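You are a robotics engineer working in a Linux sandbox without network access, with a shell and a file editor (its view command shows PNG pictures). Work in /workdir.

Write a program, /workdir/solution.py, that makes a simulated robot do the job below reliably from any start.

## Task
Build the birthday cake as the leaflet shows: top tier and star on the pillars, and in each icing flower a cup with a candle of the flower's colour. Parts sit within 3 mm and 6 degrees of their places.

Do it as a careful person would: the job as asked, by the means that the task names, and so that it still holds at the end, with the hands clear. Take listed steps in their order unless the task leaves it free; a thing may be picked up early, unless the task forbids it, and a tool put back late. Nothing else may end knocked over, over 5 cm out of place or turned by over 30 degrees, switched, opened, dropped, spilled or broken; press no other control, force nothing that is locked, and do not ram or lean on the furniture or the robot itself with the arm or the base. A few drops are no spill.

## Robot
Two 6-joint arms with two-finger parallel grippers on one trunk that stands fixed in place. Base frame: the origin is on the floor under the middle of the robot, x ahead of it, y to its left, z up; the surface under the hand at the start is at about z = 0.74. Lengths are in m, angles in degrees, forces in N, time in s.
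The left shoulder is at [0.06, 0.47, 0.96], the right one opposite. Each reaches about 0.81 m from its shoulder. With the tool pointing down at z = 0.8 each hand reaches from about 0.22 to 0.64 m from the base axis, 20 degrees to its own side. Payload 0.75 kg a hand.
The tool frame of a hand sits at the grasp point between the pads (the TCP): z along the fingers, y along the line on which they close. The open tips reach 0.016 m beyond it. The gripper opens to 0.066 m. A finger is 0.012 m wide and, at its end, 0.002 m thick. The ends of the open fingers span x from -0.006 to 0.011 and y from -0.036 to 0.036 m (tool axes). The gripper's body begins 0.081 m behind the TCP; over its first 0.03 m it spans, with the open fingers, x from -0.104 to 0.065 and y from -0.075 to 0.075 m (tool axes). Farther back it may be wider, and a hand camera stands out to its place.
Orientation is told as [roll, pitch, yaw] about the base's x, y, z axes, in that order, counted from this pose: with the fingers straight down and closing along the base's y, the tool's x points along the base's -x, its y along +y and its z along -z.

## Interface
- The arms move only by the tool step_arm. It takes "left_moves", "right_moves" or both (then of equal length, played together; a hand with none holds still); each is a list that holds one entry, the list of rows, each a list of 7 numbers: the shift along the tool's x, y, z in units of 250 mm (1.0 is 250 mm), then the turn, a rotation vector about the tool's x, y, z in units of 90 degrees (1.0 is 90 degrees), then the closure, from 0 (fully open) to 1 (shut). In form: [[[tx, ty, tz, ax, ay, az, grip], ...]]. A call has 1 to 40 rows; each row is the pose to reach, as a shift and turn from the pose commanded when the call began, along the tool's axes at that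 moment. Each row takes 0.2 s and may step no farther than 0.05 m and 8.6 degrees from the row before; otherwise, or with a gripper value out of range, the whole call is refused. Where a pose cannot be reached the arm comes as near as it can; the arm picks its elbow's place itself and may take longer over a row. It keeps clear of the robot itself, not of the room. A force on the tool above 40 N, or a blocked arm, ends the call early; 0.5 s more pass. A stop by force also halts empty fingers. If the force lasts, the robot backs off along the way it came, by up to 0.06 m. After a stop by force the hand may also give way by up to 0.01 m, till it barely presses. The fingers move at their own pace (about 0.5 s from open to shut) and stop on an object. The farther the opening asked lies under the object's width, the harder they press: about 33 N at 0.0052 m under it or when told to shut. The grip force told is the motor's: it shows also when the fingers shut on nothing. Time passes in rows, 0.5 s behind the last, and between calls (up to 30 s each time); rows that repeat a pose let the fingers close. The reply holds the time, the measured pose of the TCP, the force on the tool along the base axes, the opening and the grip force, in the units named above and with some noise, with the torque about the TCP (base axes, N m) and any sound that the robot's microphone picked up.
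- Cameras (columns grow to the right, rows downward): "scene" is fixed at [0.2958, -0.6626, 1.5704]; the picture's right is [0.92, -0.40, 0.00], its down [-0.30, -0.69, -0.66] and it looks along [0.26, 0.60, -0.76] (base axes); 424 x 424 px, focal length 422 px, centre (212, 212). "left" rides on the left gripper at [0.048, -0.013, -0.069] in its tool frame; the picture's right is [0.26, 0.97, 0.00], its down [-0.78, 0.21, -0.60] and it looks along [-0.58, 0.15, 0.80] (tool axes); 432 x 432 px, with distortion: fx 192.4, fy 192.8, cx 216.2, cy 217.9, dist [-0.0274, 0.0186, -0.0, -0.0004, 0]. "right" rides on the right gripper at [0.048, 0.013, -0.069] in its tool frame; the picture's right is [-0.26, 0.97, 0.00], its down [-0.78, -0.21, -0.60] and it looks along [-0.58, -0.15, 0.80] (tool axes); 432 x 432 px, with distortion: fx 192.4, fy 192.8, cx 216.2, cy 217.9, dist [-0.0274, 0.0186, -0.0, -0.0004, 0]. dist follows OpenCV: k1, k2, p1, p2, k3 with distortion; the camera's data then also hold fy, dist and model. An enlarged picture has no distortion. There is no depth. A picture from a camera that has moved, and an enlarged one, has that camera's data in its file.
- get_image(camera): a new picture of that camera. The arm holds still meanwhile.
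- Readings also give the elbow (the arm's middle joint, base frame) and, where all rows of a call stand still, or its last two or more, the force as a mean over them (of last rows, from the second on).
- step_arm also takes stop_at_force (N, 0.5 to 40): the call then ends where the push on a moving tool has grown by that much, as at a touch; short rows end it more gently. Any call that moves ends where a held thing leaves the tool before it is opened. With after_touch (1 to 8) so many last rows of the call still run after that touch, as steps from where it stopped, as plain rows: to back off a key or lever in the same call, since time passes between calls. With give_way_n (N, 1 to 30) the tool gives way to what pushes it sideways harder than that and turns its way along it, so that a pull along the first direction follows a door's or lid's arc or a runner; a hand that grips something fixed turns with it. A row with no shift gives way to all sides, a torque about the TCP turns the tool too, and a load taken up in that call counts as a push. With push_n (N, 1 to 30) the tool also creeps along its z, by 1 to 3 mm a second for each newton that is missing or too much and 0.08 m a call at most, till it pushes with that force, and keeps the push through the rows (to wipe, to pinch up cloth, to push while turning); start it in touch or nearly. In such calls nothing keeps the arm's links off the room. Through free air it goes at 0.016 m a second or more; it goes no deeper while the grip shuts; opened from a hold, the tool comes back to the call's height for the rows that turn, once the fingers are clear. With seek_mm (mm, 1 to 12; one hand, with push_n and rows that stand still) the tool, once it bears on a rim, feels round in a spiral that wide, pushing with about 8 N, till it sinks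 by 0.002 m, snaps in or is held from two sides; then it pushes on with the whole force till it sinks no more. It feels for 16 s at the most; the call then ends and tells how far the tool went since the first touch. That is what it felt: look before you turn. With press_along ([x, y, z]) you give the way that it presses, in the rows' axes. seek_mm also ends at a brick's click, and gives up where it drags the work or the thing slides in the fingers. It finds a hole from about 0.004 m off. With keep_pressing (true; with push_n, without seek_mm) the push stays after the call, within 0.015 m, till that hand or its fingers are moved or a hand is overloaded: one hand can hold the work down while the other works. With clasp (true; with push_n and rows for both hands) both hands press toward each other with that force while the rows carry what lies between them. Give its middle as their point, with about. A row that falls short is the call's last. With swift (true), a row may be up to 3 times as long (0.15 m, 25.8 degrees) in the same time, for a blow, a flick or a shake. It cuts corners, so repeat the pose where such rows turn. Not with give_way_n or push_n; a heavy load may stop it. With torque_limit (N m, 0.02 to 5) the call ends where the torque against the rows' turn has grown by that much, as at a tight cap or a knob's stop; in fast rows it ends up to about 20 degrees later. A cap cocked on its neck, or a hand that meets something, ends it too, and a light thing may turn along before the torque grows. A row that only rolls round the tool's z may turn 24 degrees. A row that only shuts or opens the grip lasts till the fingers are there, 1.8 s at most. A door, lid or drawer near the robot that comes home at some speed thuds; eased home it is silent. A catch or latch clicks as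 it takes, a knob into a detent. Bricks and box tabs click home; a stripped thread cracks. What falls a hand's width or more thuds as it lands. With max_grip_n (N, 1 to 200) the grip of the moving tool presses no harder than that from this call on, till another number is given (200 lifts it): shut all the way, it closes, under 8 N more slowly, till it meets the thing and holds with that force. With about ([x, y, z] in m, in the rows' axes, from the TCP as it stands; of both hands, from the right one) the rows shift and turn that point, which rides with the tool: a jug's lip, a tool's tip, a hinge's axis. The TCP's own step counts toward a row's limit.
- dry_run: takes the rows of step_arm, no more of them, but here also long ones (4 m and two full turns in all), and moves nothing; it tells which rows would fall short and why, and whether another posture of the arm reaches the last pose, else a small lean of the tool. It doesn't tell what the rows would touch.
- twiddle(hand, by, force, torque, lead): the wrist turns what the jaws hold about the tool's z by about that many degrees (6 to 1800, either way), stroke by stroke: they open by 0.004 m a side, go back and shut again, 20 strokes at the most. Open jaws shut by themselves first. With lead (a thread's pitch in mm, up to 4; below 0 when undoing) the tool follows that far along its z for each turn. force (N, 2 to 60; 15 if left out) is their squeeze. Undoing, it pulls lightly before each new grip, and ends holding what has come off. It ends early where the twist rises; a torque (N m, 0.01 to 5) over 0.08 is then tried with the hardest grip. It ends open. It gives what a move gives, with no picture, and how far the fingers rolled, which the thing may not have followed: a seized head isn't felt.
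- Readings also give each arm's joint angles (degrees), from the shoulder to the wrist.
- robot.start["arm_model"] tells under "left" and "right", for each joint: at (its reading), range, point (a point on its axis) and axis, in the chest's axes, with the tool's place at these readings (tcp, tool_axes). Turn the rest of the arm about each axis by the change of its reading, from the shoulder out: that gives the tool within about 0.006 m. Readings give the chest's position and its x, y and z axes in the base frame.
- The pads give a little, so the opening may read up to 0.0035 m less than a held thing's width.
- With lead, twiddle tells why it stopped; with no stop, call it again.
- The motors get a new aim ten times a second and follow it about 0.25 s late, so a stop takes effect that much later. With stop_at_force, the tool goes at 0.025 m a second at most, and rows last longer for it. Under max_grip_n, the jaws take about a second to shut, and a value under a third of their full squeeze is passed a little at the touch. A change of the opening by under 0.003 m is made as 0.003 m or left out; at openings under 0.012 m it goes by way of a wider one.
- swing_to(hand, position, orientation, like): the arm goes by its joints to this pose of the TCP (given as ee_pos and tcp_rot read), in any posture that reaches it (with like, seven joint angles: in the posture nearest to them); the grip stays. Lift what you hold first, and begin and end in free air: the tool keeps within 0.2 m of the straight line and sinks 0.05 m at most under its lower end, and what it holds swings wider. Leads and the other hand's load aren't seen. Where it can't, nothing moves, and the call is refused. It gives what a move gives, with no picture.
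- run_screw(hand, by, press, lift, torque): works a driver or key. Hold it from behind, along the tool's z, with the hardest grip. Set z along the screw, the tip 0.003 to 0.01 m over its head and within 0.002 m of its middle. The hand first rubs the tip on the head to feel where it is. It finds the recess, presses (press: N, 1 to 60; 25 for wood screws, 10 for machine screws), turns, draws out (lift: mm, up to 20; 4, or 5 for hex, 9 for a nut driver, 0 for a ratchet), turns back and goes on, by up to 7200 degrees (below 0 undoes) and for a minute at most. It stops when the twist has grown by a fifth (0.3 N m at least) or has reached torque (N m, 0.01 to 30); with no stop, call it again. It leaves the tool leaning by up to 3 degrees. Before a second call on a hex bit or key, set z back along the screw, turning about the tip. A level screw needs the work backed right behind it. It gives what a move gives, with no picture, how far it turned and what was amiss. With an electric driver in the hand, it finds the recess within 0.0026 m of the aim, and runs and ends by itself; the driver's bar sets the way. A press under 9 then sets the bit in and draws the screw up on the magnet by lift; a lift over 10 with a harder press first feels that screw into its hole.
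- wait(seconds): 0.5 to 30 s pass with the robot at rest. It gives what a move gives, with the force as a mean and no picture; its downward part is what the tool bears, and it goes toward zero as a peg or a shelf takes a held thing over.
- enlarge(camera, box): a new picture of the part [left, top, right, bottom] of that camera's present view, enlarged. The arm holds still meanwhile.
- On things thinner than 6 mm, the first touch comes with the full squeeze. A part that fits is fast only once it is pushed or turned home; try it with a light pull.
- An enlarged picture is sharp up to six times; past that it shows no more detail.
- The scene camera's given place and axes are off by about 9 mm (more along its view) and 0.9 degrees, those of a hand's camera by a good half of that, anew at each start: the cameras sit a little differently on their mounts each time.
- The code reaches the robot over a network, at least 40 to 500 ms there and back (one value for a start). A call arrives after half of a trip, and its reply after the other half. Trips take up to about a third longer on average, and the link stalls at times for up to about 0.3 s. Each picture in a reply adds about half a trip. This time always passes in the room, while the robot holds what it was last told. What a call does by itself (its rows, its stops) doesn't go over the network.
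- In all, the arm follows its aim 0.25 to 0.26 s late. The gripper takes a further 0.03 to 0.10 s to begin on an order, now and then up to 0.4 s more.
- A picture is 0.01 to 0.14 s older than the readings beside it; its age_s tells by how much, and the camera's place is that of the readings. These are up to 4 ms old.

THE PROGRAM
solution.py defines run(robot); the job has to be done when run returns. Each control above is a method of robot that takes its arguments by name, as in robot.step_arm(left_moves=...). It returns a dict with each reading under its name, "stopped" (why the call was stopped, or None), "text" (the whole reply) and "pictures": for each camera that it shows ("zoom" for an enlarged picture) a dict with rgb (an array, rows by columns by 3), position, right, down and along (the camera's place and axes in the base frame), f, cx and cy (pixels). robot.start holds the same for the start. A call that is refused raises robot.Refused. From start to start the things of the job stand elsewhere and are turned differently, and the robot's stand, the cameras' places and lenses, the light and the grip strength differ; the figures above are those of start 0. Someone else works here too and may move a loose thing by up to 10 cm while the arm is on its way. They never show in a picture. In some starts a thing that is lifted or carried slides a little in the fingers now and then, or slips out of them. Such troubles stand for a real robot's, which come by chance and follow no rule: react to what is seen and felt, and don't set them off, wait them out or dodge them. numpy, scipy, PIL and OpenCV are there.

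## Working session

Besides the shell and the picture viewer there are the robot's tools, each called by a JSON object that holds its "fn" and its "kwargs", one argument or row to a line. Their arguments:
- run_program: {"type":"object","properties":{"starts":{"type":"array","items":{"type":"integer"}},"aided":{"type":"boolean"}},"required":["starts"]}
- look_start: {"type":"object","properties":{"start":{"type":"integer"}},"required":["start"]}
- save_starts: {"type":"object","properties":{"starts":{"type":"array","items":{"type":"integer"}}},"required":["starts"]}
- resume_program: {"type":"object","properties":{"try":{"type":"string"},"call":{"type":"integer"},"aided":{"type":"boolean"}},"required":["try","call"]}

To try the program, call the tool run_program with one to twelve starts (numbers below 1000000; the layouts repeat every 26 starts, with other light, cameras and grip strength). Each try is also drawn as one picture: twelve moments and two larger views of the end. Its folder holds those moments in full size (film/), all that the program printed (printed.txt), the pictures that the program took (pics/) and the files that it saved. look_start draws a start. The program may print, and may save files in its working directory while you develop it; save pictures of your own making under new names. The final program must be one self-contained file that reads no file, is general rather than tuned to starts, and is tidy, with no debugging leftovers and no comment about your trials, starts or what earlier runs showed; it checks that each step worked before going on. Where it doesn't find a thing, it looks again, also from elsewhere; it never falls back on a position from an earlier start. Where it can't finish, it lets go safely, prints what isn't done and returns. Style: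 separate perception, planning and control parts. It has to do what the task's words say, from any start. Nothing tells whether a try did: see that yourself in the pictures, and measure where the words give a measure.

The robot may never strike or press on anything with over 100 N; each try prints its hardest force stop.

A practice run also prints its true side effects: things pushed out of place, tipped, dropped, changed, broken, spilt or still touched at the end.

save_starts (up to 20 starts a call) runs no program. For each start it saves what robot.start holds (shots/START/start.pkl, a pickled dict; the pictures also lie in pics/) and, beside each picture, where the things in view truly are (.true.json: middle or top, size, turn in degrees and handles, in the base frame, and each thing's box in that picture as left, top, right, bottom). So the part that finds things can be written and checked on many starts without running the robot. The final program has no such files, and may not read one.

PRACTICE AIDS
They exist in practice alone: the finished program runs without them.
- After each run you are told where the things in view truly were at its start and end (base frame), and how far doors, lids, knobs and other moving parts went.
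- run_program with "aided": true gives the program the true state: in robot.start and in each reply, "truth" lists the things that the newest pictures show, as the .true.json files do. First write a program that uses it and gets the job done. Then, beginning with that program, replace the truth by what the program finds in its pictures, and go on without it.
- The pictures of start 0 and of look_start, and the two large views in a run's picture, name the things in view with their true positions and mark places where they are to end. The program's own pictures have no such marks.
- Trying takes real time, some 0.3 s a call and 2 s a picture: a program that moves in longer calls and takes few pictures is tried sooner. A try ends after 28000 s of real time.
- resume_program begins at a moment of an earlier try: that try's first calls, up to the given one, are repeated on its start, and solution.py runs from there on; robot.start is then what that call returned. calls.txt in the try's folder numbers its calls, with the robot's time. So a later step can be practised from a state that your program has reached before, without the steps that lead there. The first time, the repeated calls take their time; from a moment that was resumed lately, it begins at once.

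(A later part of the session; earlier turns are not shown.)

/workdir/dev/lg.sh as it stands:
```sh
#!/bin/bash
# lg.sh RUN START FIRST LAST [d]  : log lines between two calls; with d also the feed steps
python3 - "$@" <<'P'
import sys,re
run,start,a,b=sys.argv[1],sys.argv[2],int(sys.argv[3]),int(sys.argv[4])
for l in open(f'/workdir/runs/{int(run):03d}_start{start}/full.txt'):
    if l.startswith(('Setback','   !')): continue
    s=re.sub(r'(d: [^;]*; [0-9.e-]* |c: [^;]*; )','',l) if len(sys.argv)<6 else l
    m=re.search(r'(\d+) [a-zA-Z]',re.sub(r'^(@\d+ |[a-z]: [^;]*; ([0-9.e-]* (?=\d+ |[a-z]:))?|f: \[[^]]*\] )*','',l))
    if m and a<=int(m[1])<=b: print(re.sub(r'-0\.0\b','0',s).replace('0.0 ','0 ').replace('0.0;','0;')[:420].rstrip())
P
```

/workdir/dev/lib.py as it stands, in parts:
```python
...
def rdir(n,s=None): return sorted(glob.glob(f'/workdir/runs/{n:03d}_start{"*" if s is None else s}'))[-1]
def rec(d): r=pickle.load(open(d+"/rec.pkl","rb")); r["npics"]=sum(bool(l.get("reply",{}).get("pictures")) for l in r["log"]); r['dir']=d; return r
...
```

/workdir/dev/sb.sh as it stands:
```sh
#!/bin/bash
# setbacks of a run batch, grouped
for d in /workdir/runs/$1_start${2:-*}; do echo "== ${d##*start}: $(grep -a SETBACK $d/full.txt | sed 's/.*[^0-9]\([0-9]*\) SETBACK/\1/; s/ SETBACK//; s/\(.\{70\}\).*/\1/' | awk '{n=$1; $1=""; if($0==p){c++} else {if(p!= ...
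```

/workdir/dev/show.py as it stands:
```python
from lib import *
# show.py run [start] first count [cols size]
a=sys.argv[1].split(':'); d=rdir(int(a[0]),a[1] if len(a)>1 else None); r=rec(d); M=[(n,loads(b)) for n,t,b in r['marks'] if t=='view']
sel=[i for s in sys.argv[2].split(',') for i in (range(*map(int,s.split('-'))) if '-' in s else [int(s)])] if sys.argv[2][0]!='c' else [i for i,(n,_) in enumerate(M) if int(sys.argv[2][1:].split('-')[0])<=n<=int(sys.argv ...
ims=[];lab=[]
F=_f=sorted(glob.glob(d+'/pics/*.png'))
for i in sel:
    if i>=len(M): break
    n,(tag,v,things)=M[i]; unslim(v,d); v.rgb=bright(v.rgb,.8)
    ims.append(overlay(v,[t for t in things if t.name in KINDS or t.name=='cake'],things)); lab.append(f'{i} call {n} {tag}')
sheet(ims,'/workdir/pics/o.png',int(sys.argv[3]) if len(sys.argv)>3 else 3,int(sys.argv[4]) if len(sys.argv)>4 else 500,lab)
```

```bash
cd /workdir; dev/lg.sh 51 177 1195 1300 d; dev/sb.sh 051
```

```text
u: -0.2 -0.2 2.7; 0.06123 u: -0.1 -0.3 5.5; 0.52 u: -0.4 0.3 11.4; 0 u: 0 0.1 15.8; 0.44 u: -0.8 0 19.7; 0.42 1198 measure [0.84/130] 0.1 0 -0.1 / 0.2 0.5 0; [0.87/63] -0.6 -0.5 -0.2 / 0 0 0.3; [0.83/137] -0.8 -0.9 -0.4 / 0.2 0.2 0;
1198 slid 1.3 -0.2 -0.1 / 0.5 -0.8 0.1; doubt 0.42
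1202 measure [0.85/162] -0.3 0.2 0.5 / 0 0 0; [0.87/79] -0.1 0 0 / 0 0 0; [0.88/125] -0.2 0.3 -0.2 / 0.1 0.1 0;
1202 slid -0.1 -0.2 -2.3 / -0.2 0.1 0; doubt 0.36
1207 measure [0.86/294] 0 0.1 -0.3 / 0 0.1 0; [0.90/191] -0.1 0 0.1 / 0 0 0; [0.89/268] 0.3 -0.4 0.6 / -0.1 0.1 0;
1207 slid -0.8 0.1 -1.3 / 0 0.2 0; doubt 0.06657
1207 aligned -0.3 -0.7 -3.0 / -0.2 0.2 0;
c: -0.3 -0.7 6.0; c: -0.5 -0.2 2.2; d: 0.9 -0.9 12.5; 0.48 d: 0.8 0.5 8.1; 0 d: 0.5 1.3 4.0; 0 d: 0.2 0 0.2; 0 1212 in -0.81 0.2 0 -0.8 / -0.5 0.3 0.4;
1219 measure [0.89/174] 0.2 0 -0.1 / 0 -0.1 0; [0.85/113] 0 0.1 0.2 / 0 0 0; [0.86/150] 0.2 0.4 0.5 / 0 -0.1 0;
1219 sits 0.2 -0.4 -0.4; 0.11 0
@1219 1219 TRANSFER right candle 435.5 181.5 775.3; yellow candle 474.7 -90 823.3; 1.01 1
1227 confirm [0.73/28] 1.1 0.7 0.3 / -0.3 0.2 0;
d: 0.4 0.4 15.8; 0 d: 1.0 0.9 9.2; 0 d: 0.1 -0.7 1.1; 0 d: -0.3 0.2 -0.9; 0 1234 gripped candle 0.2 0.2 -0.8 / 0.4 0 -0.1; 0.0045
u: -0.5 -1.1 -0.3; -0.64 u: -0.3 -0.9 1.6; 4.57 u: -0.1 0.5 5.1; 3.42 u: -0.4 0.3 7.9; 1.11 u: 0.3 -0.3 12.6; 2.91 1247 measure [0.82/175] -0.3 -1.0 0.2 / -2.8 1.0 0.3; [0.89/93] 0.1 0.7 -0.2 / 0 0 -0.3; [0.89/143] -0.3 0.5 0 / 0.3 0.2 0;
1247 slid -3.5 -3.0 -1.1 / -3.1 1.2 0.6; doubt 0.30
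1251 measure [0.77/194] -0.1 -0.4 -0.5 / -0.2 0 0.1; [0.76/95] -0.2 0.2 0.1 / 0 0 -0.1; [0.85/150] -0.3 0.1 0.2 / 0.2 0.1 0;
1251 slid -0.7 -2.5 -2.1 / -2.1 0.7 0.1; doubt 0.24
1251 aligned 0.8 -2.0 -1.4 / -1.9 0.2 0;
c: 0.8 -2.0 7.6; c: 0.7 -1.0 3.0; c: 0 0.4 1.2; d: 0.7 0.3 9.4; 0 d: 0.5 1.4 7.1; 1.03 d: -0.2 1.7 5.0; 1.86 d: -0.6 0.5 2.6; 1.21 d: -0.7 0.4 1.1; 1.29 d: -0.2 0.3 -0.2; 0.76 1259 in -1.15 -0.2 0.3 -1.2 / -1.1 0.2 0;
1266 measure [0.25/196] -1.0 0 -0.3 / 0.9 -3.2 0; [0.88/97] 0.5 -0.3 0.1 / 0 0 0.4; [0.93/165] 0.3 0.4 -0.1 / 0.1 0.3 0;
1272 measure [0.20/146] -0.5 -0.7 -0.5 / -1.0 -1.3 0; [0.86/37] 0.1 0.1 0 / 0 0 0; [0.84/128] 0.2 0.3 -0.1 / 0.2 0 0;
1280 measure [0.24/303] 1.7 -1.4 -0.5 / -5.6 -3.6 0; [0.95/89] -0.2 -0.2 -0.3 / 0 0 0.1; [0.94/247] -0.3 -0.3 -0.3 / 0 0.1 0;
1280 SETBACK a candle is not seen in its place
f: [0.81/352] c: 0 0 0; 1298 examined yellow candle 0.57 611.4 -147.9 743.0; pink True
== 158: 748 a plate is no longer where it was
== 162: 489 a cup is no longer where it was;1346 the pink candle does not sit right
== 166: 733 the cup could not be brought over its place
== 167: 
== 169: 718 the cake could not be pushed;781 a cup could not be taken
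== 170: 
== 174: 194 a pillar could not be taken
== 176: 1133 the right camera cannot be brought to look there x3
== 177: 775 a plate is no longer where it was;1280 a candle is not seen in its place;1345 the cake was not found x44
== 178: 854 the cake is no longer where it was x2
== 180: 
== 181: 718 the arm was stopped: stopped in row 2 (left hand): the force on th
```

```bash
cd /workdir; ls runs | tail -15; d=$(ls -d runs/051_start177*); ls $d; grep -n -E "^ *(125[0-9]|126[0-9]) " $d/calls.txt | cut -c1-300; cat dev/t56.py
```

```text
048_start131
049_start131
050_start131
051_start158
051_start162
051_start166
051_start167
051_start169
051_start170
051_start174
051_start176
051_start177
051_start178
051_start180
051_start181
calls.txt
film
film.png
full.txt
pics
printed.txt
rec.pkl
solution.py
1250:1250 1691.1 s enlarge
1251:1251 1691.3 s enlarge
1252:1252 1693.8 s step_arm
1253:1253 1694.6 s step_arm
1254:1254 1695.6 s step_arm
1255:1255 1696.4 s step_arm
1256:1256 1697.2 s step_arm
1257:1257 1698.1 s step_arm
1258:1258 1698.9 s step_arm
1259:1259 1699.7 s step_arm
1260:1260 1701.7 s step_arm
1261:1261 1703.2 s step_arm
1262:1262 1704.0 s step_arm
1263:1263 1705.0 s step_arm
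1264:1264 1706.0 s step_arm
1265:1265 1706.1 s enlarge
1266:1266 1706.3 s enlarge
1267:1267 1709.2 s step_arm
1268:1268 1711.2 s step_arm
1269:1269 1715.4 s step_arm
from lib import *
# t56.py run start first last hand name
run,start,a,b,h,name=sys.argv[1:7]
r=rec(rdir(int(run),start))
for i in range(int(a),int(b)+1):
    l=r['log'][i-1]; p=l.get('reply',{})
    if 'left_ee_pos' in p:
        C=[(np.round(t['centre'],4).tolist(),t['tilt'],t['yaw']) for t in p.get('truth',[]) or [] if name in t['name']]
        C=sorted(C,key=lambda c:length(np.subtract(c[0],p[h+'_ee_pos'])))[:1]
        M=l['args'].get(h+'_moves',[[[0]*7]])[0]
        print(i,l['name'][:4],len(M),p[h+'_ee_pos'],p[h+'_tcp_rot'],np.delete(p[h+'_joint angles'],2).tolist(),p[h+'_opening'],p[h+'_force'],*C,(p['stopped'] or '')[:60])
    else: print(i,l['name'],l['args'].get('camera'))
```

```bash
cd /workdir; cat src/h_control.py
```

```text
# ======================================================================================
# Control: the arms with their soft, sticking joints, and their cameras
# ======================================================================================

GIVE = np.array([1.7, 0.0, 0.75, 2.8, 1.2, 0.0]) * DEG    # of each joint to a push on the cake, per metre of lever


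class Lost(Trouble):
    """A part is not where it was, in the fingers or on the table."""

    def __init__(self, part, message):
        super().__init__(f"a {part.name} {message}")
        self.part = part


class Arm:
    """What is known of one arm: its readings, what it was last told, and what it holds."""

    def __init__(self, hand, readings):
        self.hand, self.kinematics = hand, Kinematics(hand)
        self.home = np.array([-10 if hand == "left" else 10, -15, 92, 0, 88, 0]) * DEG
        self.q, self.closure, self.squeeze = None, 0.0, 200
        self.load, self.hold = None, None    # a held part, and its pose in the tool frame
        self.grip = None                     # how it is held
        self.camera_offsets = []             # of the camera's told place from the readings
        self.lens, self.balance = readings["pictures"][hand], None
        self.update(readings)
        self.guess_command()

    def update(self, readings):
        told = Rotation.from_euler("xyz", readings[f"{self.hand}_tcp_rot"], degrees=True).as_matrix()
        tool = make_pose(told, readings[f"{self.hand}_ee_pos"]) @ TOOL_DOWN
        self.q = self.kinematics.read(readings[f"{self.hand}_joint angles"], tool)
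        self.opening = readings[f"{self.hand}_opening"]

    def guess_command(self):
        """After a stop the command is not known exactly; the next journey sets it anew."""
        self.command = self.kinematics.nominal(self.q - self.kinematics.friction(self.q).mean(0))
        self.sure, self.band_errors = False, np.zeros((2, 6))

    @property
    def tool(self):
        return self.kinematics.tool(self.q)

    @property
    def eye(self):
        return apply(self.tool, self.kinematics.eye()[:3, 3])

    @property
    def aim(self):
        return self.kinematics.nominal_joints(self.command)

    @property
    def held_down(self):
        """How far the tool is below where friction alone could keep it."""
        free = self.aim + np.clip(self.q - self.aim, *self.kinematics.friction(self.q))
        return (self.kinematics.tool(free) - self.tool)[2, 3]

    def levers(self, point):
        """How a point of the tool moves with each joint (rows)."""
        places = apply(self.kinematics.tool(self.q + np.vstack([np.zeros(6), np.eye(6) * 1e-4])), point)
        return (places[1:] - places[0]) / 1e-4

    def postures(self, tools):
        """Joint readings for tool poses, even a little outside the working ranges."""
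        q = self.kinematics.nominal_joints(inverse(self.kinematics.base()) @ np.array(tools))
        if np.isnan(q).any():
            raise Trouble(f"the {self.hand} arm cannot reach so far")
        return q - self.kinematics.errors[:6]

    def band(self, q):
        return [edge + error for edge, error in zip(self.kinematics.friction(q), self.band_errors)]

    def learn_band(self, moved):
        """A joint that has just moved rests at the trailing edge of its friction band."""
        off, (low, high) = self.q - self.aim, self.band(self.q)
        trailing = [(moved > 0.08 * DEG) & (2 * off < low + high), (moved < -0.08 * DEG) & (2 * off > low + high)]
        trust = np.where([off < low, off > high], 0.8, 0.4 * np.array(trailing))
        self.band_errors = np.clip(self.band_errors + trust * (off - [low, high]), -1.5 * DEG, 1.5 * DEG)
        if np.abs(moved).max() > 8 * DEG:
            self.band_errors *= 0.3

    def aims_for(self, postures):
        """Aims that draw the joints through the postures in spite of weight and friction."""
        postures = np.vstack([self.q, postures])
        low, high = self.band(postures)
        shares = [np.clip((self.q - self.aim - low[0]) / (high[0] - low[0]), 0, 1)]
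        for step in np.diff(postures, axis=0):
            shares.append(np.clip(shares[-1] - step / (0.1 * DEG), 0, 1))
        return (postures - low - np.array(shares) * (high - low))[1:]

    def command_for(self, point, goal):
        """The command, shifted but not turned, that brings a point of the tool towards a goal."""
        probes = np.vstack([np.zeros(3), np.eye(3) * MM])
        aims = self.kinematics.nominal_joints(shift(probes) @ self.command)
        by_shift, by_joint, way = (aims[1:] - aims[0]).T / MM, self.levers(point).T, goal - apply(self.tool, point)
        off, (low, high), step = self.q - aims[0], self.band(self.q), np.zeros(3)
        for _ in range(30):
            pulled = off - by_shift @ step
            moved = np.clip(pulled, np.minimum(low, off), np.maximum(high, off)) - pulled
            step += 0.6 * (way - by_joint @ moved)
        if not np.isfinite(step).all():
            raise Trouble(f"the {self.hand} arm is at the end of its reach")
        return shift(step) @ self.command

    def true_camera(self, told):
        """The true pose of the camera for the pose that a picture is told with."""
        return self.kinematics.tool(self.joints_at(told)) @ self.kinematics.eye()

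    def joints_at(self, told):
        offset = np.median(self.camera_offsets, axis=0)
        return self.kinematics.nominal_joints(shift(-offset) @ told @ inverse(self.kinematics.mount))


def told_pose(picture):
    axes = np.array([picture["right"], picture["down"], picture["along"]]).T
    return make_pose(Rotation.from_matrix(axes).as_matrix(), picture["position"])


class Rig:
    """Moves the arms and takes their pictures."""

    def __init__(self, robot):
        self.robot = robot
        self.arms = [Arm(hand, robot.start) for hand in HANDS]
        self.moves = 0

    def other(self, arm):
        return self.arms[arm is self.arms[0]]

    def call(self, name, **arguments):
        try:
            reply = getattr(self.robot, name)(**arguments)
        except self.robot.Refused as refusal:
            raise Trouble(f"{name} was refused: {refusal}") from None
        if "left_ee_pos" in reply:
            self.moves += 1
            for arm in self.arms:
                arm.update(reply)
                if arm.load:
                    arm.load.pose = arm.tool @ arm.hold
        return reply

    def play(self, commands, **options):
        """Sends rows of commanded poses, given for one arm or, equally many, for both."""
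        for first in range(0, len(next(iter(commands.values()))), 40):
            moves, before = {}, {arm: arm.q for arm in commands}
            for arm, poses in commands.items():
                poses = np.array(poses[first:first + 40])
                steps = difference(inverse(arm.command) @ poses, np.eye(4)) / np.repeat([0.25, np.pi / 2], 3)
                moves[f"{arm.hand}_moves"] = [np.c_[steps, [arm.closure] * len(steps)].tolist()]
            reply = self.call("step_arm", **moves, **options)
            for arm, poses in commands.items():
                arm.command = poses[first:first + 40][-1]
                arm.learn_band(arm.q - before[arm])
                if reply["stopped"] or "out of reach" in reply["text"]:
                    arm.guess_command()
            for arm in self.arms:
                if arm.load and not arm.grip.is_met_at(arm.opening, 0.3):
                    part, arm.load = arm.load, None
                    raise Lost(part, "slipped out of the fingers")
            if reply["stopped"]:
                raise Trouble(f"the arm was stopped: {reply['stopped']}")
            for arm in commands if "out of reach" in reply["text"] else ():
                self.resume(arm)

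    def rows(self, arm, postures, pace):
        """Commanded poses that lead through the postures at a pace (metres a row)."""
        aims = np.vstack([arm.aim, arm.aims_for(postures)])
        aims = np.vstack([np.linspace(a, b, 4, endpoint=False) for a, b in zip(aims, aims[1:])] + [aims[-1]])
        poses = arm.kinematics.nominal(aims)
        steps = difference(poses[1:], poses[:-1])
        effort = np.max([length(steps[:, :3]) / pace, length(steps[:, 3:]) / (8 * DEG),
                         np.abs(np.diff(aims, axis=0)).max(1) / (12 * DEG)], axis=0)
        effort = np.r_[0, np.cumsum(effort + 1e-9)]
        at = np.linspace(0, effort[-1], int(effort[-1]) + 2)[1:]
        return list(arm.kinematics.nominal(np.stack([np.interp(at, effort, a) for a in aims.T], -1)))

    def travel(self, arm, waypoints, pace=0.045):
        """Goes through free air, evenly by the joints from each posture to the next."""
        self.resume(arm)
        for goal in waypoints:
            self.play({arm: self.rows(arm, np.linspace(arm.q, goal, 12)[1:], pace)})

    def resume(self, arm):
        """Makes the command known again by naming a pose where the arm stands."""
        if not arm.sure:
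            aim = arm.q - arm.kinematics.friction(arm.q).mean(0)
            pose = arm.kinematics.nominal(aim)
            angles = Rotation.from_matrix((pose @ TOOL_DOWN)[:3, :3]).as_euler("xyz", degrees=True)
            self.call("swing_to", hand=arm.hand, position=pose[:3, 3].tolist(), orientation=angles.tolist(),
                      like=np.insert(np.degrees(aim * arm.kinematics.signs), 2, 0).tolist())
            arm.command, arm.sure = pose, True

    def line(self, arm, goal, pace=0.012):
        """Moves the tool straight to a pose."""
        start = arm.tool
        way = difference(goal, start)
        shares = np.linspace(0, 1, int(length(way[:3]) / 0.004) + 3)[1:]
        self.play({arm: self.rows(arm, arm.postures([nudged(start, way * s) for s in shares]), pace)})

    def lift(self, arm, height, pace=0.012):
        self.line(arm, shift(height * Z) @ arm.tool, pace)

    def draw_out(self, arm, height):
        """Lifts a held part, at first by short steps; returns False, with the part set back, if it sticks."""
        start = arm.tool
        for step in np.array([2, 3, 4, 4, 4]) * MM:
            self.line(arm, shift(((arm.tool - start)[2, 3] + step) * Z) @ start, 0.008)
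            LOG('   up', difference(arm.tool, start)[:3] / MM, float(arm.held_down / MM))
            if arm.held_down > 8 * MM:
                self.ease(arm, start)
                return False
        self.line(arm, shift(height * Z) @ start, 0.008)
        return True

    def ease(self, arm, goal):
        """Moves the tool to a pose nearby, and no longer presses or pulls."""
        arm.band_errors = np.zeros((2, 6))
        self.line(arm, goal)

    def shove(self, arm, point, touch, way):
        """Pushes the cake along a level way from the tool pose of the touch; returns how far it went.

        The joints are braced for the push, and the point of the tool is aimed a little low, most where the
        load sets in. The push ends early where that point rises or is held up.
        """
        ahead, gone, lag = unit(way), 0.0, 0.0
        self.line(arm, touch)
        for count in range(40):
            if count < 2:
                arm.band_errors -= GIVE / 2 * (arm.levers(point) @ ahead)
            step, before = min(6 * MM, length(way) - gone), gone
            self.line(arm, shift((gone + step) * ahead - (4.5 if count == 1 else 3) * MM * Z) @ touch)
            off = apply(arm.tool, point) - apply(touch, point)
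            gone = off @ ahead
            lag = max(0.0, lag + step - 1.3 * (gone - before))
            LOG('   shove', (off - gone * ahead) / MM, float(gone / MM), float(lag / MM))
            if gone > length(way) - 2 * MM or off[2] > 3 * MM or lag > 0.02:
                break
        return gone

    def creep(self, arm, point, goal, step):
        """One fine step of a point of the tool, steering sideways for a goal; returns where it is then."""
        here = apply(arm.tool, point)
        aside = goal - here - (goal - here) @ unit(step) * unit(step)
        way = arm.command_for(point, here + step + 0.6 * aside)[:3, 3] - arm.command[:3, 3]
        count = int(length(way) / 0.006) + 1
        self.play({arm: [shift(way * (n + 1) / count) @ arm.command for n in range(count)]})
        return apply(arm.tool, point)

    def feed(self, arm, point, goal, stride, ahead=-Z):
        """Feeds a point of the tool ahead to a goal, steering sideways; returns the way that is left.

        The joints never turn back. A tool that falls behind is bearing on something, and ends it.
        """
        left, lag = (goal - apply(arm.tool, point)) @ ahead, 0.0
        for _ in range(40):
            if left < 0.6 * MM or lag > 4 * MM:
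                break
            step, before = min(left, np.clip(left / 2, 2 * MM, stride)), left
            here = self.creep(arm, point, goal, step * ahead)
            left = (goal - here) @ ahead
            lag = max(0.0, lag + step - 1.3 * (before - left))
            LOG('   down', (here - goal) / MM, lag / MM)
        return left

    def approach(self, arm, point, goal, ahead=-Z):
        """Comes up to a tool pose along a direction; returns the way that is left."""
        way = (goal - arm.tool)[:3, 3] @ ahead
        for gone in (0.007, 0.014):
            self.line(arm, shift((gone - way) * ahead) @ goal)
        return self.feed(arm, point, apply(goal, point), 0.01, ahead)

    def aim_at(self, arm, point, mouth):
        """Steers a point of the tool down to just over the mouth of a hole; returns whether it got there."""
        start = shift(mouth + 9 * MM * Z - apply(arm.tool, point)) @ arm.tool
        for _ in range(40):
            off, turned = apply(arm.tool, point) - mouth, length(difference(arm.tool, start)[3:]) > 3 * DEG
            LOG('   centre', off / MM, *['T'] * int(turned))
            if off[2] < 3.2 * MM and length(off[:2]) < 0.8 * MM and not turned:
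                return True
            if off[2] < 1.5 * MM or turned:
                self.line(arm, start)
            else:
                self.creep(arm, point, mouth, -Z * np.clip(0.4 * (off[2] - 2 * MM), 0.5 * MM, 2 * MM))
        return False

    def open(self, arm, opening):
        arm.load, arm.closure = None, float(np.clip(1 - opening / FULL_OPENING, 0, 1))
        self.play({arm: [arm.command] * 2})

    def shut(self, arm, squeeze=200):
        options = {"max_grip_n": squeeze} if squeeze != arm.squeeze else {}
        arm.closure, arm.squeeze = 1.0, squeeze
        self.play({arm: [arm.command] * 2}, **options)

    def picture(self, arm, target=None, radius=0.0):
        """A view from an arm's camera: the whole of it, or enlarged round a ball."""
        if target is None:
            picture = self.call("get_image", camera=arm.hand)["pictures"][arm.hand]
        else:
            whole = View(arm.lens, arm.tool @ arm.kinematics.eye())
            pixels = whole.project(target + radius * np.vstack([whole.pose[:3, :2].T, -whole.pose[:3, :2].T]))
            half = np.clip(np.ptp(pixels, axis=0).max() / 2, 36, whole.size.min() / 2)
            middle = np.clip(pixels.mean(0), half, whole.size - half)
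            box = np.rint(np.r_[middle - half, middle + half]).astype(int).tolist()
            picture = self.call("enlarge", camera=arm.hand, box=box)["pictures"]["zoom"]
        told = told_pose(picture)
        arm.camera_offsets.append(told[:3, 3] - (arm.kinematics.nominal(arm.q) @ arm.kinematics.mount)[:3, 3])
        hands = [thing for a in self.arms for thing in arm_things(a, a.q, a.opening)]
        view = View(picture, arm.true_camera(told), (arm.hand, self.moves), hands)
        if arm.balance is None and target is None:
            arm.balance = colour_balance(view)
        view.told, view.balance = told, view.balance if arm.balance is None else arm.balance
        return view
```

```bash
cd /workdir/dev; python3 t56.py 51 177 1244 1268 right candle; python3 show.py 51:177 c1245-1280 5 330; python3 - <<'E'
from lib import *
r=rec(rdir(51,'177'))
for i in range(1257,1266):
    l=r['log'][i-1]; print(i,l['name'],{k:(np.round(v,4).tolist() if 'moves' in k else v) for k,v in l['args'].items()}); print('   ',l['reply'].get('text','')[-260:].replace('\n',' | ')); print('   ', l['reply'].get('right_gripper_force'))
E
```

```text
1244 step 4 [0.4745, -0.1013, 0.9238] [-3.0, 59.9, -58.3] [23.8, 51.6, 53.1, 58.2, 92.2, 73.3] 0.0045 [4.9, 1.9, 5.1] 
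1245 step 1 [0.4739, -0.1013, 0.9209] [-3.5, 59.9, -58.7] [23.9, 51.7, 53.4, 58.2, 92.0, 73.2] 0.0045 [-3.8, -2.6, 4.0] 
1246 enlarge left
1247 enlarge right
1248 step 2 [0.4769, -0.0986, 0.9056] [2.3, 61.6, -54.6] [23.6, 52.5, 56.0, 60.4, 89.0, 68.2] 0.0045 [5.2, 2.3, 5.0] 
1249 step 1 [0.478, -0.0975, 0.9028] [3.7, 61.9, -53.5] [23.6, 52.9, 56.0, 60.8, 88.6, 67.3] 0.0045 [-7.6, -3.2, 4.4] 
1250 enlarge left
1251 enlarge right
1252 step 1 [0.4781, -0.0964, 0.8982] [3.0, 62.0, -54.4] [23.6, 53.4, 56.0, 61.0, 88.3, 67.3] 0.0045 [-18.0, -10.9, 3.0] 
1253 step 1 [0.4776, -0.095, 0.8964] [2.8, 62.1, -54.4] [23.8, 53.7, 55.7, 61.0, 88.3, 67.3] 0.0045 [-22.7, -11.0, 3.6] 
1254 step 2 [0.4776, -0.0953, 0.8917] [4.6, 61.9, -52.6] [23.8, 53.8, 56.4, 61.0, 87.7, 65.8] 0.0045 [3.7, 2.4, 4.5] 
1255 step 1 [0.4773, -0.0945, 0.8894] [4.9, 62.1, -52.6] [23.8, 53.9, 56.9, 61.4, 87.2, 65.4] 0.0045 [4.9, 0.7, 6.3] 
1256 step 1 [0.4765, -0.0944, 0.8873] [5.5, 62.3, -51.9] [23.8, 54.0, 57.2, 61.6, 87.1, 64.6] 0.0045 [3.8, 1.7, 6.2] 
1257 step 1 [0.4761, -0.0957, 0.8849] [5.6, 62.4, -51.7] [23.7, 54.1, 57.5, 61.6, 87.0, 64.1] 0.0045 [5.5, 2.3, 6.4] 
1258 step 1 [0.4762, -0.0958, 0.8834] [5.2, 62.5, -52.1] [23.7, 54.3, 57.5, 61.6, 87.0, 64.2] 0.0045 [-19.7, -7.3, 6.6] 
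1259 step 1 [0.4768, -0.0959, 0.8821] [4.8, 62.6, -52.6] [23.7, 54.7, 57.1, 61.7, 87.2, 64.4] 0.0045 [-22.4, -8.2, 6.2] 
1260 step 2 [0.4768, -0.0951, 0.8829] [5.0, 62.8, -52.4] [23.7, 54.7, 57.1, 62.0, 87.2, 64.3] 0.0146 [6.5, 2.9, 0.1] 
1261 step 4 [0.4789, -0.0964, 0.8885] [5.0, 62.0, -52.4] [23.6, 54.2, 56.3, 61.1, 87.5, 65.3] 0.0146 [0.4, 0.6, -7.9] 
1262 step 1 [0.4775, -0.0956, 0.9015] [5.7, 62.6, -52.2] [23.6, 52.6, 57.3, 61.9, 87.6, 65.8] 0.0146 [24.2, 10.9, -6.9] 
1263 step 2 [0.4755, -0.0969, 0.9106] [4.6, 62.2, -52.8] [23.7, 51.5, 57.3, 61.2, 88.4, 67.1] 0.0146 [5.9, 3.4, -7.9] 
1264 step 2 [0.4762, -0.0962, 0.9259] [4.5, 62.4, -52.8] [23.7, 50.7, 55.9, 61.4, 89.7, 69.0] 0.0146 [-0.9, -0.7, -7.0] 
1265 enlarge left
1266 enlarge right
1267 step 1 [0.4764, -0.0958, 0.9281] [5.0, 62.4, -52.3] [23.7, 50.6, 55.7, 61.4, 89.7, 69.0] 0.0146 [2.7, 1.4, -7.8] 
1268 step 1 [0.4767, -0.0957, 0.9291] [5.3, 62.4, -52.0] [23.7, 50.5, 55.6, 61.4, 89.7, 69.0] 0.0146 [4.5, 1.7, -6.6] 
1257 step_arm {'right_moves': [[[-0.0133, -0.0022, 0.0026, 0.0, 0.0, 0.0, 1.0]]]}
    _joint angles: [23.7, 54.1, 0.0, 57.5, 61.6, 87.0, 64.1] | right_elbow: [0.315, -0.358, 1.0879] | right joints allow a turn about the tool's z of: [110.0, -240.0] | chest position: [0.0001, 0.0, 0.9601] | chest axes: [[1.0, 0.0, 0.0], [0.0, 1.0, 0.0], [0.0, 0.0, 1.0]]
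    33.3
1258 step_arm {'right_moves': [[[0.0014, 0.0065, -0.0034, 0.0, 0.0, 0.0, 1.0]]]}
    angles: [23.7, 54.3, 0.0, 57.5, 61.6, 87.0, 64.2] | right_elbow: [0.315, -0.3581, 1.087] | right joints allow a turn about the tool's z of: [110.0, -240.0] | chest position: [0.0001, 0.0, 0.9601] | chest axes: [[1.0, 0.0, 0.0001], [0.0, 1.0, 0.0], [-0.0001, 0.0, 1.0]]
    33.3
1259 step_arm {'right_moves': [[[-0.0047, 0.0008, 0.0006, 0.0, 0.0, 0.0, 1.0]]]}
    angles: [23.7, 54.7, 0.0, 57.1, 61.7, 87.2, 64.4] | right_elbow: [0.3162, -0.3581, 1.0849] | right joints allow a turn about the tool's z of: [110.0, -240.0] | chest position: [-0.0, 0.0, 0.9601] | chest axes: [[1.0, 0.0, 0.0001], [0.0, 1.0, 0.0], [-0.0001, 0.0, 1.0]]
    32.7
1260 step_arm {'right_moves': [[[0.0, 0.0, 0.0, 0.0, 0.0, 0.0, 0.7879], [0.0, 0.0, 0.0, 0.0, 0.0, 0.0, 0.7879]]]}
    oint angles: [23.7, 54.7, 0.0, 57.1, 62.0, 87.2, 64.3] | right_elbow: [0.3162, -0.3581, 1.0849] | right joints allow a turn about the tool's z of: [110.0, -240.0] | chest position: [0.0001, 0.0, 0.9601] | chest axes: [[1.0, 0.0, 0.0], [0.0, 1.0, 0.0], [0.0, 0.0, 1.0]]
    0.1
1261 step_arm {'right_moves': [[[0.0321, 0.0063, -0.0178, -0.0044, -0.0017, -0.009, 0.7879], [0.0644, 0.0119, -0.0355, -0.0089, -0.0035, -0.018, 0.7879], [0.0968, 0.0169, -0.0531, -0.0133, -0.0052, -0.027, 0.7879], [0.1285, 0.0185, -0.0721, -0.0155, -0.0082, -0.0317, 0.7879]]]}
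    : [23.6, 54.2, 0.0, 56.3, 61.1, 87.5, 65.3] | right_elbow: [0.3151, -0.359, 1.0868] | right joints allow a turn about the tool's z of: [110.0, -240.0] | chest position: [0.0001, 0.0, 0.9601] | chest axes: [[1.0, 0.0, 0.0], [0.0, 1.0, 0.0], [0.0, 0.0, 1.0]] | heard: thud
    0.2
1262 step_arm {'right_moves': [[[0.0458, -0.0048, -0.0057, 0.001, 0.0119, 0.0066, 0.7879]]]}
    joint angles: [23.6, 52.6, 0.0, 57.3, 61.9, 87.6, 65.8] | right_elbow: [0.311, -0.3599, 1.0951] | right joints allow a turn about the tool's z of: [100.0, -240.0] | chest position: [0.0001, 0.0, 0.9601] | chest axes: [[1.0, 0.0, 0.0], [0.0, 1.0, 0.0], [0.0, 0.0, 1.0]]
    0.2
1263 step_arm {'right_moves': [[[0.0197, 0.0019, -0.013, 0.0025, -0.0097, -0.0063, 0.7879], [0.0427, 0.0002, -0.0201, 0.0072, -0.0105, -0.0052, 0.7879]]]}
    oint angles: [23.7, 51.5, 0.0, 57.3, 61.2, 88.4, 67.1] | right_elbow: [0.3089, -0.3609, 1.1001] | right joints allow a turn about the tool's z of: [100.0, -240.0] | chest position: [0.0001, 0.0, 0.9601] | chest axes: [[1.0, 0.0, 0.0], [0.0, 1.0, 0.0], [0.0, 0.0, 1.0]]
    0.0
1264 step_arm {'right_moves': [[[0.0305, 0.0061, -0.0142, -0.0041, 0.0067, -0.0016, 0.7879], [0.0589, 0.0115, -0.0325, -0.0048, 0.0092, -0.0015, 0.7879]]]}
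    joint angles: [23.7, 50.7, 0.0, 55.9, 61.4, 89.7, 69.0] | right_elbow: [0.3071, -0.3619, 1.104] | right joints allow a turn about the tool's z of: [100.0, -240.0] | chest position: [0.0001, 0.0, 0.9601] | chest axes: [[1.0, 0.0, 0.0], [0.0, 1.0, 0.0], [0.0, 0.0, 1.0]]
    0.1
1265 enlarge {'camera': 'left', 'box': [135, 40, 273, 178]}
    3.10 times; it has an f, cx and cy of its own
    None
```

View /workdir/pics/o.png

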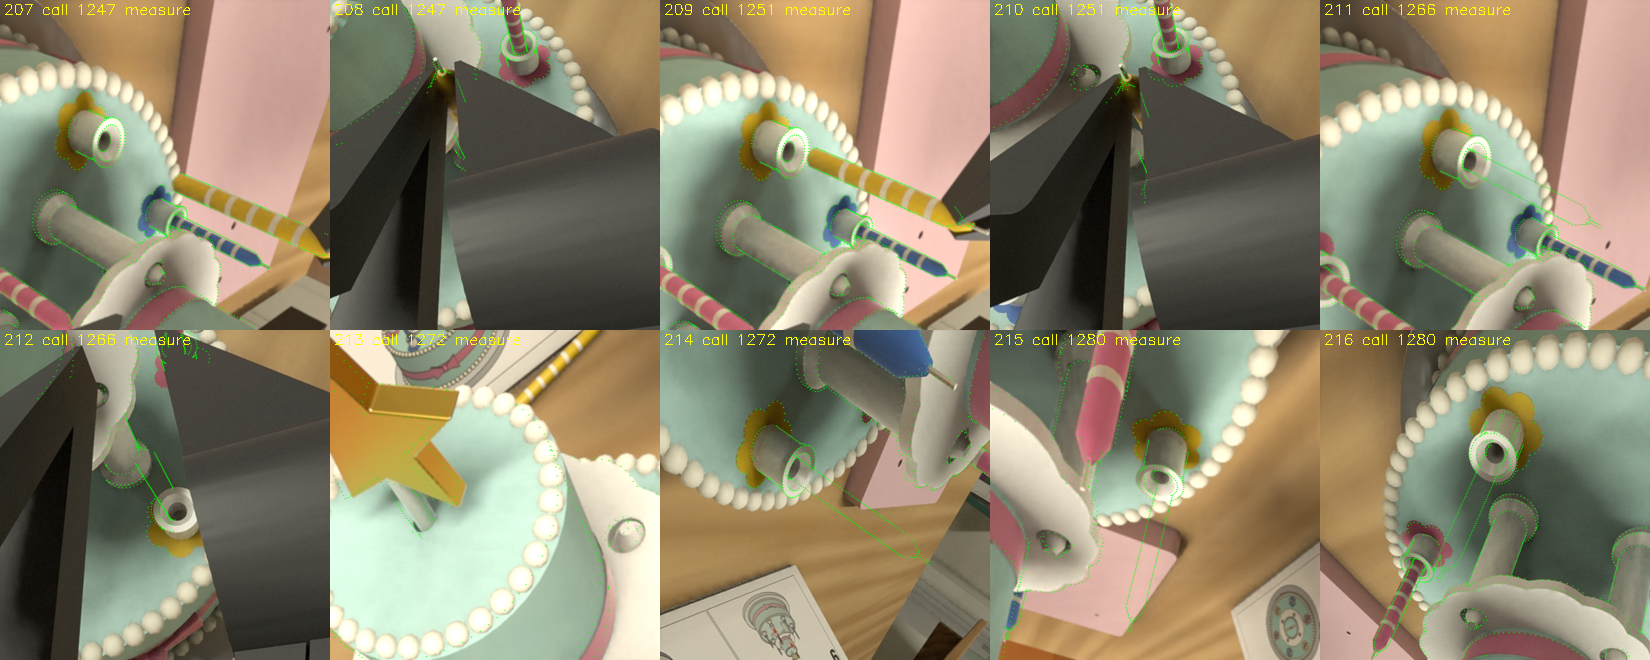

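```bash
cd /workdir/dev; ./lg.sh 51 177 1280 1350 d; python3 t56.py 51 177 1280 1345 right candle | cut -c1-190; python3 show.py 51:177 c1281-1345 6 280
```

```text
1280 measure [0.24/303] 1.7 -1.4 -0.5 / -5.6 -3.6 0; [0.95/89] -0.2 -0.2 -0.3 / 0 0 0.1; [0.94/247] -0.3 -0.3 -0.3 / 0 0.1 0;
1280 SETBACK a candle is not seen in its place
f: [0.81/352] c: 0 0 0; 1298 examined yellow candle 0.57 611.4 -147.9 743.0; pink True
f: [0.81/345] c: 0 0 15.4; 1303 examined yellow candle 0.52 607.4 -131.9 743.0; yellow True
@1303 1303 PUSH right 0 60 0;
c: -72.8; c: -66.2; c: -53.4; c: -35.9; c: -16.2; 1339 cake [0.44/160] 7.4 -21.7 0 / 0 0 0.9;
1341 cake [0.46/140] -10.6 -17.9 0 / 0 0 1.5;
1343 cake [0.51/163] 7.6 -21.3 2.0 / 0 -0.1 1.7;
1345 cake [0.43/140] -10.4 -18.0 0 / 0 0 1.7;
1345 SETBACK the cake was not found
1348 cake [0.36/131] 7.0 -16.6 -0.1 / 0 0 -1.1;
1280 enlarge right
1281 step 1 [0.457, -0.1031, 0.9311] [-24.9, -24.6, 170.7] [30.7, 39.8, 61.1, 34.8, 82.1, -140.4] 0.0146 [18.6, 10.1, -0.5] 
1282 step 2 [0.4569, -0.103, 0.931] [-24.9, -24.6, 170.7] [30.7, 39.8, 61.1, 34.8, 82.1, -140.4] 0.0661 [6.3, 2.4, 2.3] 
1283 step 7 [0.4814, -0.0909, 0.9471] [0.8, 4.0, -160.4] [42.8, 45.5, 41.1, -2.3, 90.1, -156.9] 0.0661 [-21.9, -21.0, -6.2] 
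1284 get_image right
1285 step 30 [0.4657, -0.1757, 0.9445] [13.0, 14.1, -33.2] [28.7, 26.6, 76.5, 19.3, 72.6, 58.4] 0.0661 [16.6, 10.3, -1.3] 
1286 get_image right
1287 step 4 [0.4121, -0.207, 1.0907] [12.8, 14.1, -33.8] [28.6, 12.0, 70.7, 18.3, 92.1, 65.5] 0.0661 [-1.7, 0.3, -8.2] 
1288 step 8 [0.4052, -0.0109, 0.9688] [3.6, 2.5, -95.4] [53.7, 49.1, 30.1, -1.8, 96.8, 148.9] 0.0661 [-18.9, -25.0, -8.8] 
1289 step 1 [0.4061, -0.0107, 0.9465] [3.7, 2.2, -95.4] [53.7, 48.2, 36.0, -2.0, 91.9, 149.0] 0.0661 [21.6, 30.0, 4.8] 
1290 get_image right
1291 step 21 [0.3789, -0.1273, 1.0912] [-20.6, -9.9, 69.6] [54.3, 11.2, 72.6, -17.4, 81.6, -13.1] 0.0661 [11.5, 16.8, 8.8] 
1292 step 22 [0.3577, -0.1633, 0.9345] [26.7, 23.3, -109.6] [55.0, 3.0, 118.8, -36.7, 34.5, -163.5] 0.0661 [8.5, 12.6, -1.9] 
1293 get_image right
1294 step 14 [0.4676, -0.1642, 1.0074] [-20.7, 14.7, 135.4] [41.7, 15.5, 83.1, -14.4, 60.0, -91.6] 0.0661 [-14.1, -11.2, -5.6] 
1295 step 13 [0.5903, -0.169, 0.9032] [0.2, -18.7, 39.7] [28.3, 43.7, 54.6, 4.2, 63.6, -12.8] 0.0661 [-23.4, -11.9, -2.4] 
1296 enlarge right
1297 step 8 [0.5767, -0.1443, 0.9044] [-0.9, -20.2, -20.4] [37.9, 52.6, 38.0, -17.8, 79.8, 60.1] 0.0661 [-26.2, -20.6, -4.4] 
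1298 enlarge right
1299 step 1 [0.5719, -0.1283, 0.9041] [-1.0, -20.3, -20.4] [39.5, 55.4, 32.7, -18.1, 82.7, 60.9] 0.0661 [-24.9, -21.4, -4.3] 
1300 enlarge right
1301 step 11 [0.5949, -0.1566, 0.9095] [0.2, -18.5, 59.7] [27.2, 49.4, 42.8, 10.4, 72.6, -34.5] 0.0661 [19.2, 9.6, -2.7] 
1302 step 1 [0.5937, -0.1578, 0.8973] [0.5, -18.5, 59.9] [27.0, 49.3, 45.3, 11.0, 70.4, -35.4] 0.0661 [15.3, 8.5, 3.5] 
1303 enlarge right
1304 step 2 [0.5929, -0.1587, 0.896] [0.8, -18.3, 59.9] [26.9, 49.3, 45.5, 11.1, 70.5, -35.5] 0.0 [2.5, 1.5, 0.6] 
1305 swin 1 [0.5931, -0.1589, 0.896] [0.7, -18.3, 59.9] [26.9, 49.3, 45.5, 11.0, 70.5, -35.5] 0.0 [0.4, -0.5, -1.7] 
1306 step 9 [0.4092, -0.2173, 0.8044] [24.4, 1.1, 1.0] [25.7, 26.1, 110.1, 36.5, 40.1, -2.8] 0.0 [13.0, 6.7, -6.6] 
1307 step 1 [0.4097, -0.2015, 0.7978] [25.0, 0.9, 0.4] [27.5, 27.9, 108.9, 38.0, 38.4, -1.9] 0.0 [-10.6, -6.6, 4.2] 
1308 step 1 [0.4074, -0.199, 0.7911] [24.7, 1.2, 0.6] [28.0, 28.8, 108.8, 38.2, 38.0, -2.1] 0.0 [-11.9, -8.1, 5.8] 
1309 step 2 [0.4077, -0.1996, 0.7832] [24.7, 0.8, 0.9] [28.0, 29.8, 109.1, 39.3, 36.7, -3.9] 0.0 [2.2, 1.5, 5.1] 
1310 step 2 [0.4084, -0.2002, 0.7734] [24.4, 1.8, 0.6] [27.8, 31.6, 108.3, 39.5, 36.8, -3.9] 0.0 [-13.0, -4.8, 4.4] 
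1311 step 1 [0.4077, -0.1992, 0.7687] [24.4, 2.1, 0.4] [27.9, 32.3, 108.1, 40.0, 36.5, -4.1] 0.0 [-10.2, -6.7, 6.3] 
1312 step 2 [0.4073, -0.1989, 0.7667] [24.8, 1.4, 0.4] [28.0, 32.4, 108.8, 41.3, 35.3, -5.6] 0.0 [5.1, 1.6, 4.6] 
1313 step 1 [0.4071, -0.2002, 0.7655] [24.6, 1.7, 0.6] [27.9, 32.5, 108.6, 40.9, 35.6, -5.5] 0.0 [-12.3, -5.9, 4.4] 
1314 step 2 [0.4089, -0.1893, 0.7656] [25.0, 1.3, 0.6] [29.0, 33.2, 107.4, 41.4, 35.3, -4.8] 0.0 [-9.5, -6.3, 6.2] 
1315 step 1 [0.4102, -0.185, 0.7653] [24.9, 0.6, 0.9] [29.6, 33.5, 106.9, 41.0, 34.7, -4.4] 0.0 [-13.8, -14.1, 14.4] 
1316 step 1 [0.4111, -0.1768, 0.7647] [25.1, 0.5, 0.3] [30.6, 34.0, 106.0, 41.2, 34.2, -3.1] 0.0 [-11.7, -16.9, 20.9] 
1317 step 1 [0.4087, -0.1712, 0.7629] [24.8, 1.0, 0.4] [31.4, 34.6, 105.2, 40.5, 34.6, -1.5] 0.0 [-9.3, -15.7, 15.1] 
1318 step 1 [0.4072, -0.1657, 0.7624] [24.7, 1.3, 0.5] [32.1, 34.9, 104.6, 40.0, 34.8, -0.3] 0.0 [-7.6, -15.3, 13.4] 
1319 step 1 [0.4053, -0.1611, 0.7618] [24.6, 1.5, 0.5] [32.8, 35.2, 104.1, 39.6, 34.8, 0.7] 0.0 [-10.5, -18.1, 14.9] 
1320 step 1 [0.4066, -0.1532, 0.7617] [24.7, 1.3, 1.2] [33.5, 35.9, 102.6, 39.2, 35.2, 1.3] 0.0 [-13.6, -18.4, 14.6] 
1321 step 1 [0.4078, -0.1473, 0.7618] [24.4, 1.2, 0.8] [34.3, 36.4, 101.6, 38.2, 35.1, 3.4] 0.0 [-13.5, -19.6, 18.3] 
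1322 step 1 [0.4081, -0.1417, 0.7617] [24.7, 0.9, 0.2] [34.9, 36.6, 101.1, 38.5, 34.6, 4.1] 0.0 [-12.7, -19.6, 17.4] 
1323 step 1 [0.4073, -0.1359, 0.7616] [24.6, 1.4, 0.7] [35.4, 37.2, 99.9, 37.8, 35.4, 5.2] 0.0 [-11.5, -16.3, 10.4] 
1324 step 1 [0.4063, -0.1302, 0.7613] [24.6, 0.9, 1.1] [36.2, 37.5, 99.4, 37.5, 35.1, 5.7] 0.0 [-13.1, -18.2, 14.7] 
1325 step 3 [0.4065, -0.1399, 0.7653] [24.6, 1.3, 0.7] [35.1, 36.3, 100.7, 37.6, 35.6, 5.0] 0.0 [11.3, 9.4, -9.9] 
1326 step 3 [0.4072, -0.142, 0.7954] [24.4, 1.5, 0.5] [34.8, 32.2, 100.8, 34.3, 39.0, 9.1] 0.0 [-2.2, -0.4, -9.0] 
1327 step 1 [0.4073, -0.1623, 0.7965] [24.6, 1.3, 0.8] [32.5, 30.6, 103.9, 35.7, 38.8, 5.1] 0.0 [13.0, 8.4, -8.3] 
1328 step 7 [0.3936, -0.1155, 0.9373] [8.5, 22.3, -49.5] [37.7, 22.6, 85.7, 24.8, 65.8, 79.7] 0.0 [-1.2, -0.7, -9.1] 
1329 step 8 [0.4049, -0.0812, 0.9265] [-14.4, 12.5, -106.6] [41.3, 33.1, 69.1, 19.4, 75.8, 141.7] 0.0 [-15.5, -13.9, -3.3] 
1330 step 2 [0.405, -0.0809, 0.9264] [-14.4, 12.5, -106.7] [41.3, 33.1, 69.1, 19.5, 75.8, 141.8] 0.0661 [3.5, 2.7, 1.6] 
1331 enlarge right
1332 step 3 [0.405, -0.0819, 0.9331] [-14.5, 12.2, -106.8] [41.3, 32.8, 68.3, 19.2, 77.1, 142.4] 0.0661 [0.0, -1.1, -8.7] 
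1333 step 2 [0.4061, -0.0813, 0.9458] [-14.3, 12.4, -106.7] [41.3, 32.4, 66.6, 19.0, 78.9, 143.0] 0.0661 [0.1, -2.0, -8.1] 
1334 step 2 [0.4052, -0.0817, 0.9633] [-14.3, 12.4, -106.7] [41.3, 31.7, 64.4, 18.9, 81.6, 144.0] 0.0661 [-0.4, -0.9, -8.3] 
1335 step 2 [0.4053, -0.0813, 0.9829] [-14.3, 12.4, -106.7] [41.3, 31.4, 61.2, 18.7, 84.9, 145.2] 0.0661 [-0.2, -0.7, -8.6] 
1336 step 3 [0.4041, -0.0815, 1.0124] [-14.3, 12.4, -106.5] [41.4, 31.2, 55.9, 18.7, 90.1, 146.8] 0.0661 [-0.5, -0.1, -8.7] 
1337 step 16 [0.3789, -0.4129, 1.1382] [0.0, -14.9, 9.9] [10.2, -15.0, 92.2, -0.1, 87.9, 0.2] 0.0661 [12.5, 3.6, 11.0] 
1338 step 16 [0.4297, -0.1004, 1.0201] [-14.5, 12.3, -106.7] [37.9, 33.6, 50.2, 19.0, 94.5, 144.8] 0.0661 [-20.7, -15.9, -8.8] 
1339 enlarge right
1340 step 15 [0.2598, -0.0263, 1.0522] [-0.4, -35.5, -0.8] [79.3, 19.1, 72.6, -35.2, 83.3, 82.9] 0.0661 [4.7, 22.6, 5.8] 
1341 enlarge right
1342 step 15 [0.4294, -0.1003, 1.0202] [-14.5, 12.2, -106.7] [37.9, 33.7, 50.0, 18.9, 94.6, 144.9] 0.0661 [-21.4, -16.0, -9.2] 
1343 enlarge right
1344 step 15 [0.2591, -0.0277, 1.0543] [-0.3, -35.4, -0.8] [79.4, 18.8, 72.6, -35.1, 83.5, 82.8] 0.0661 [2.6, 21.7, 5.2] 
1345 enlarge right
```

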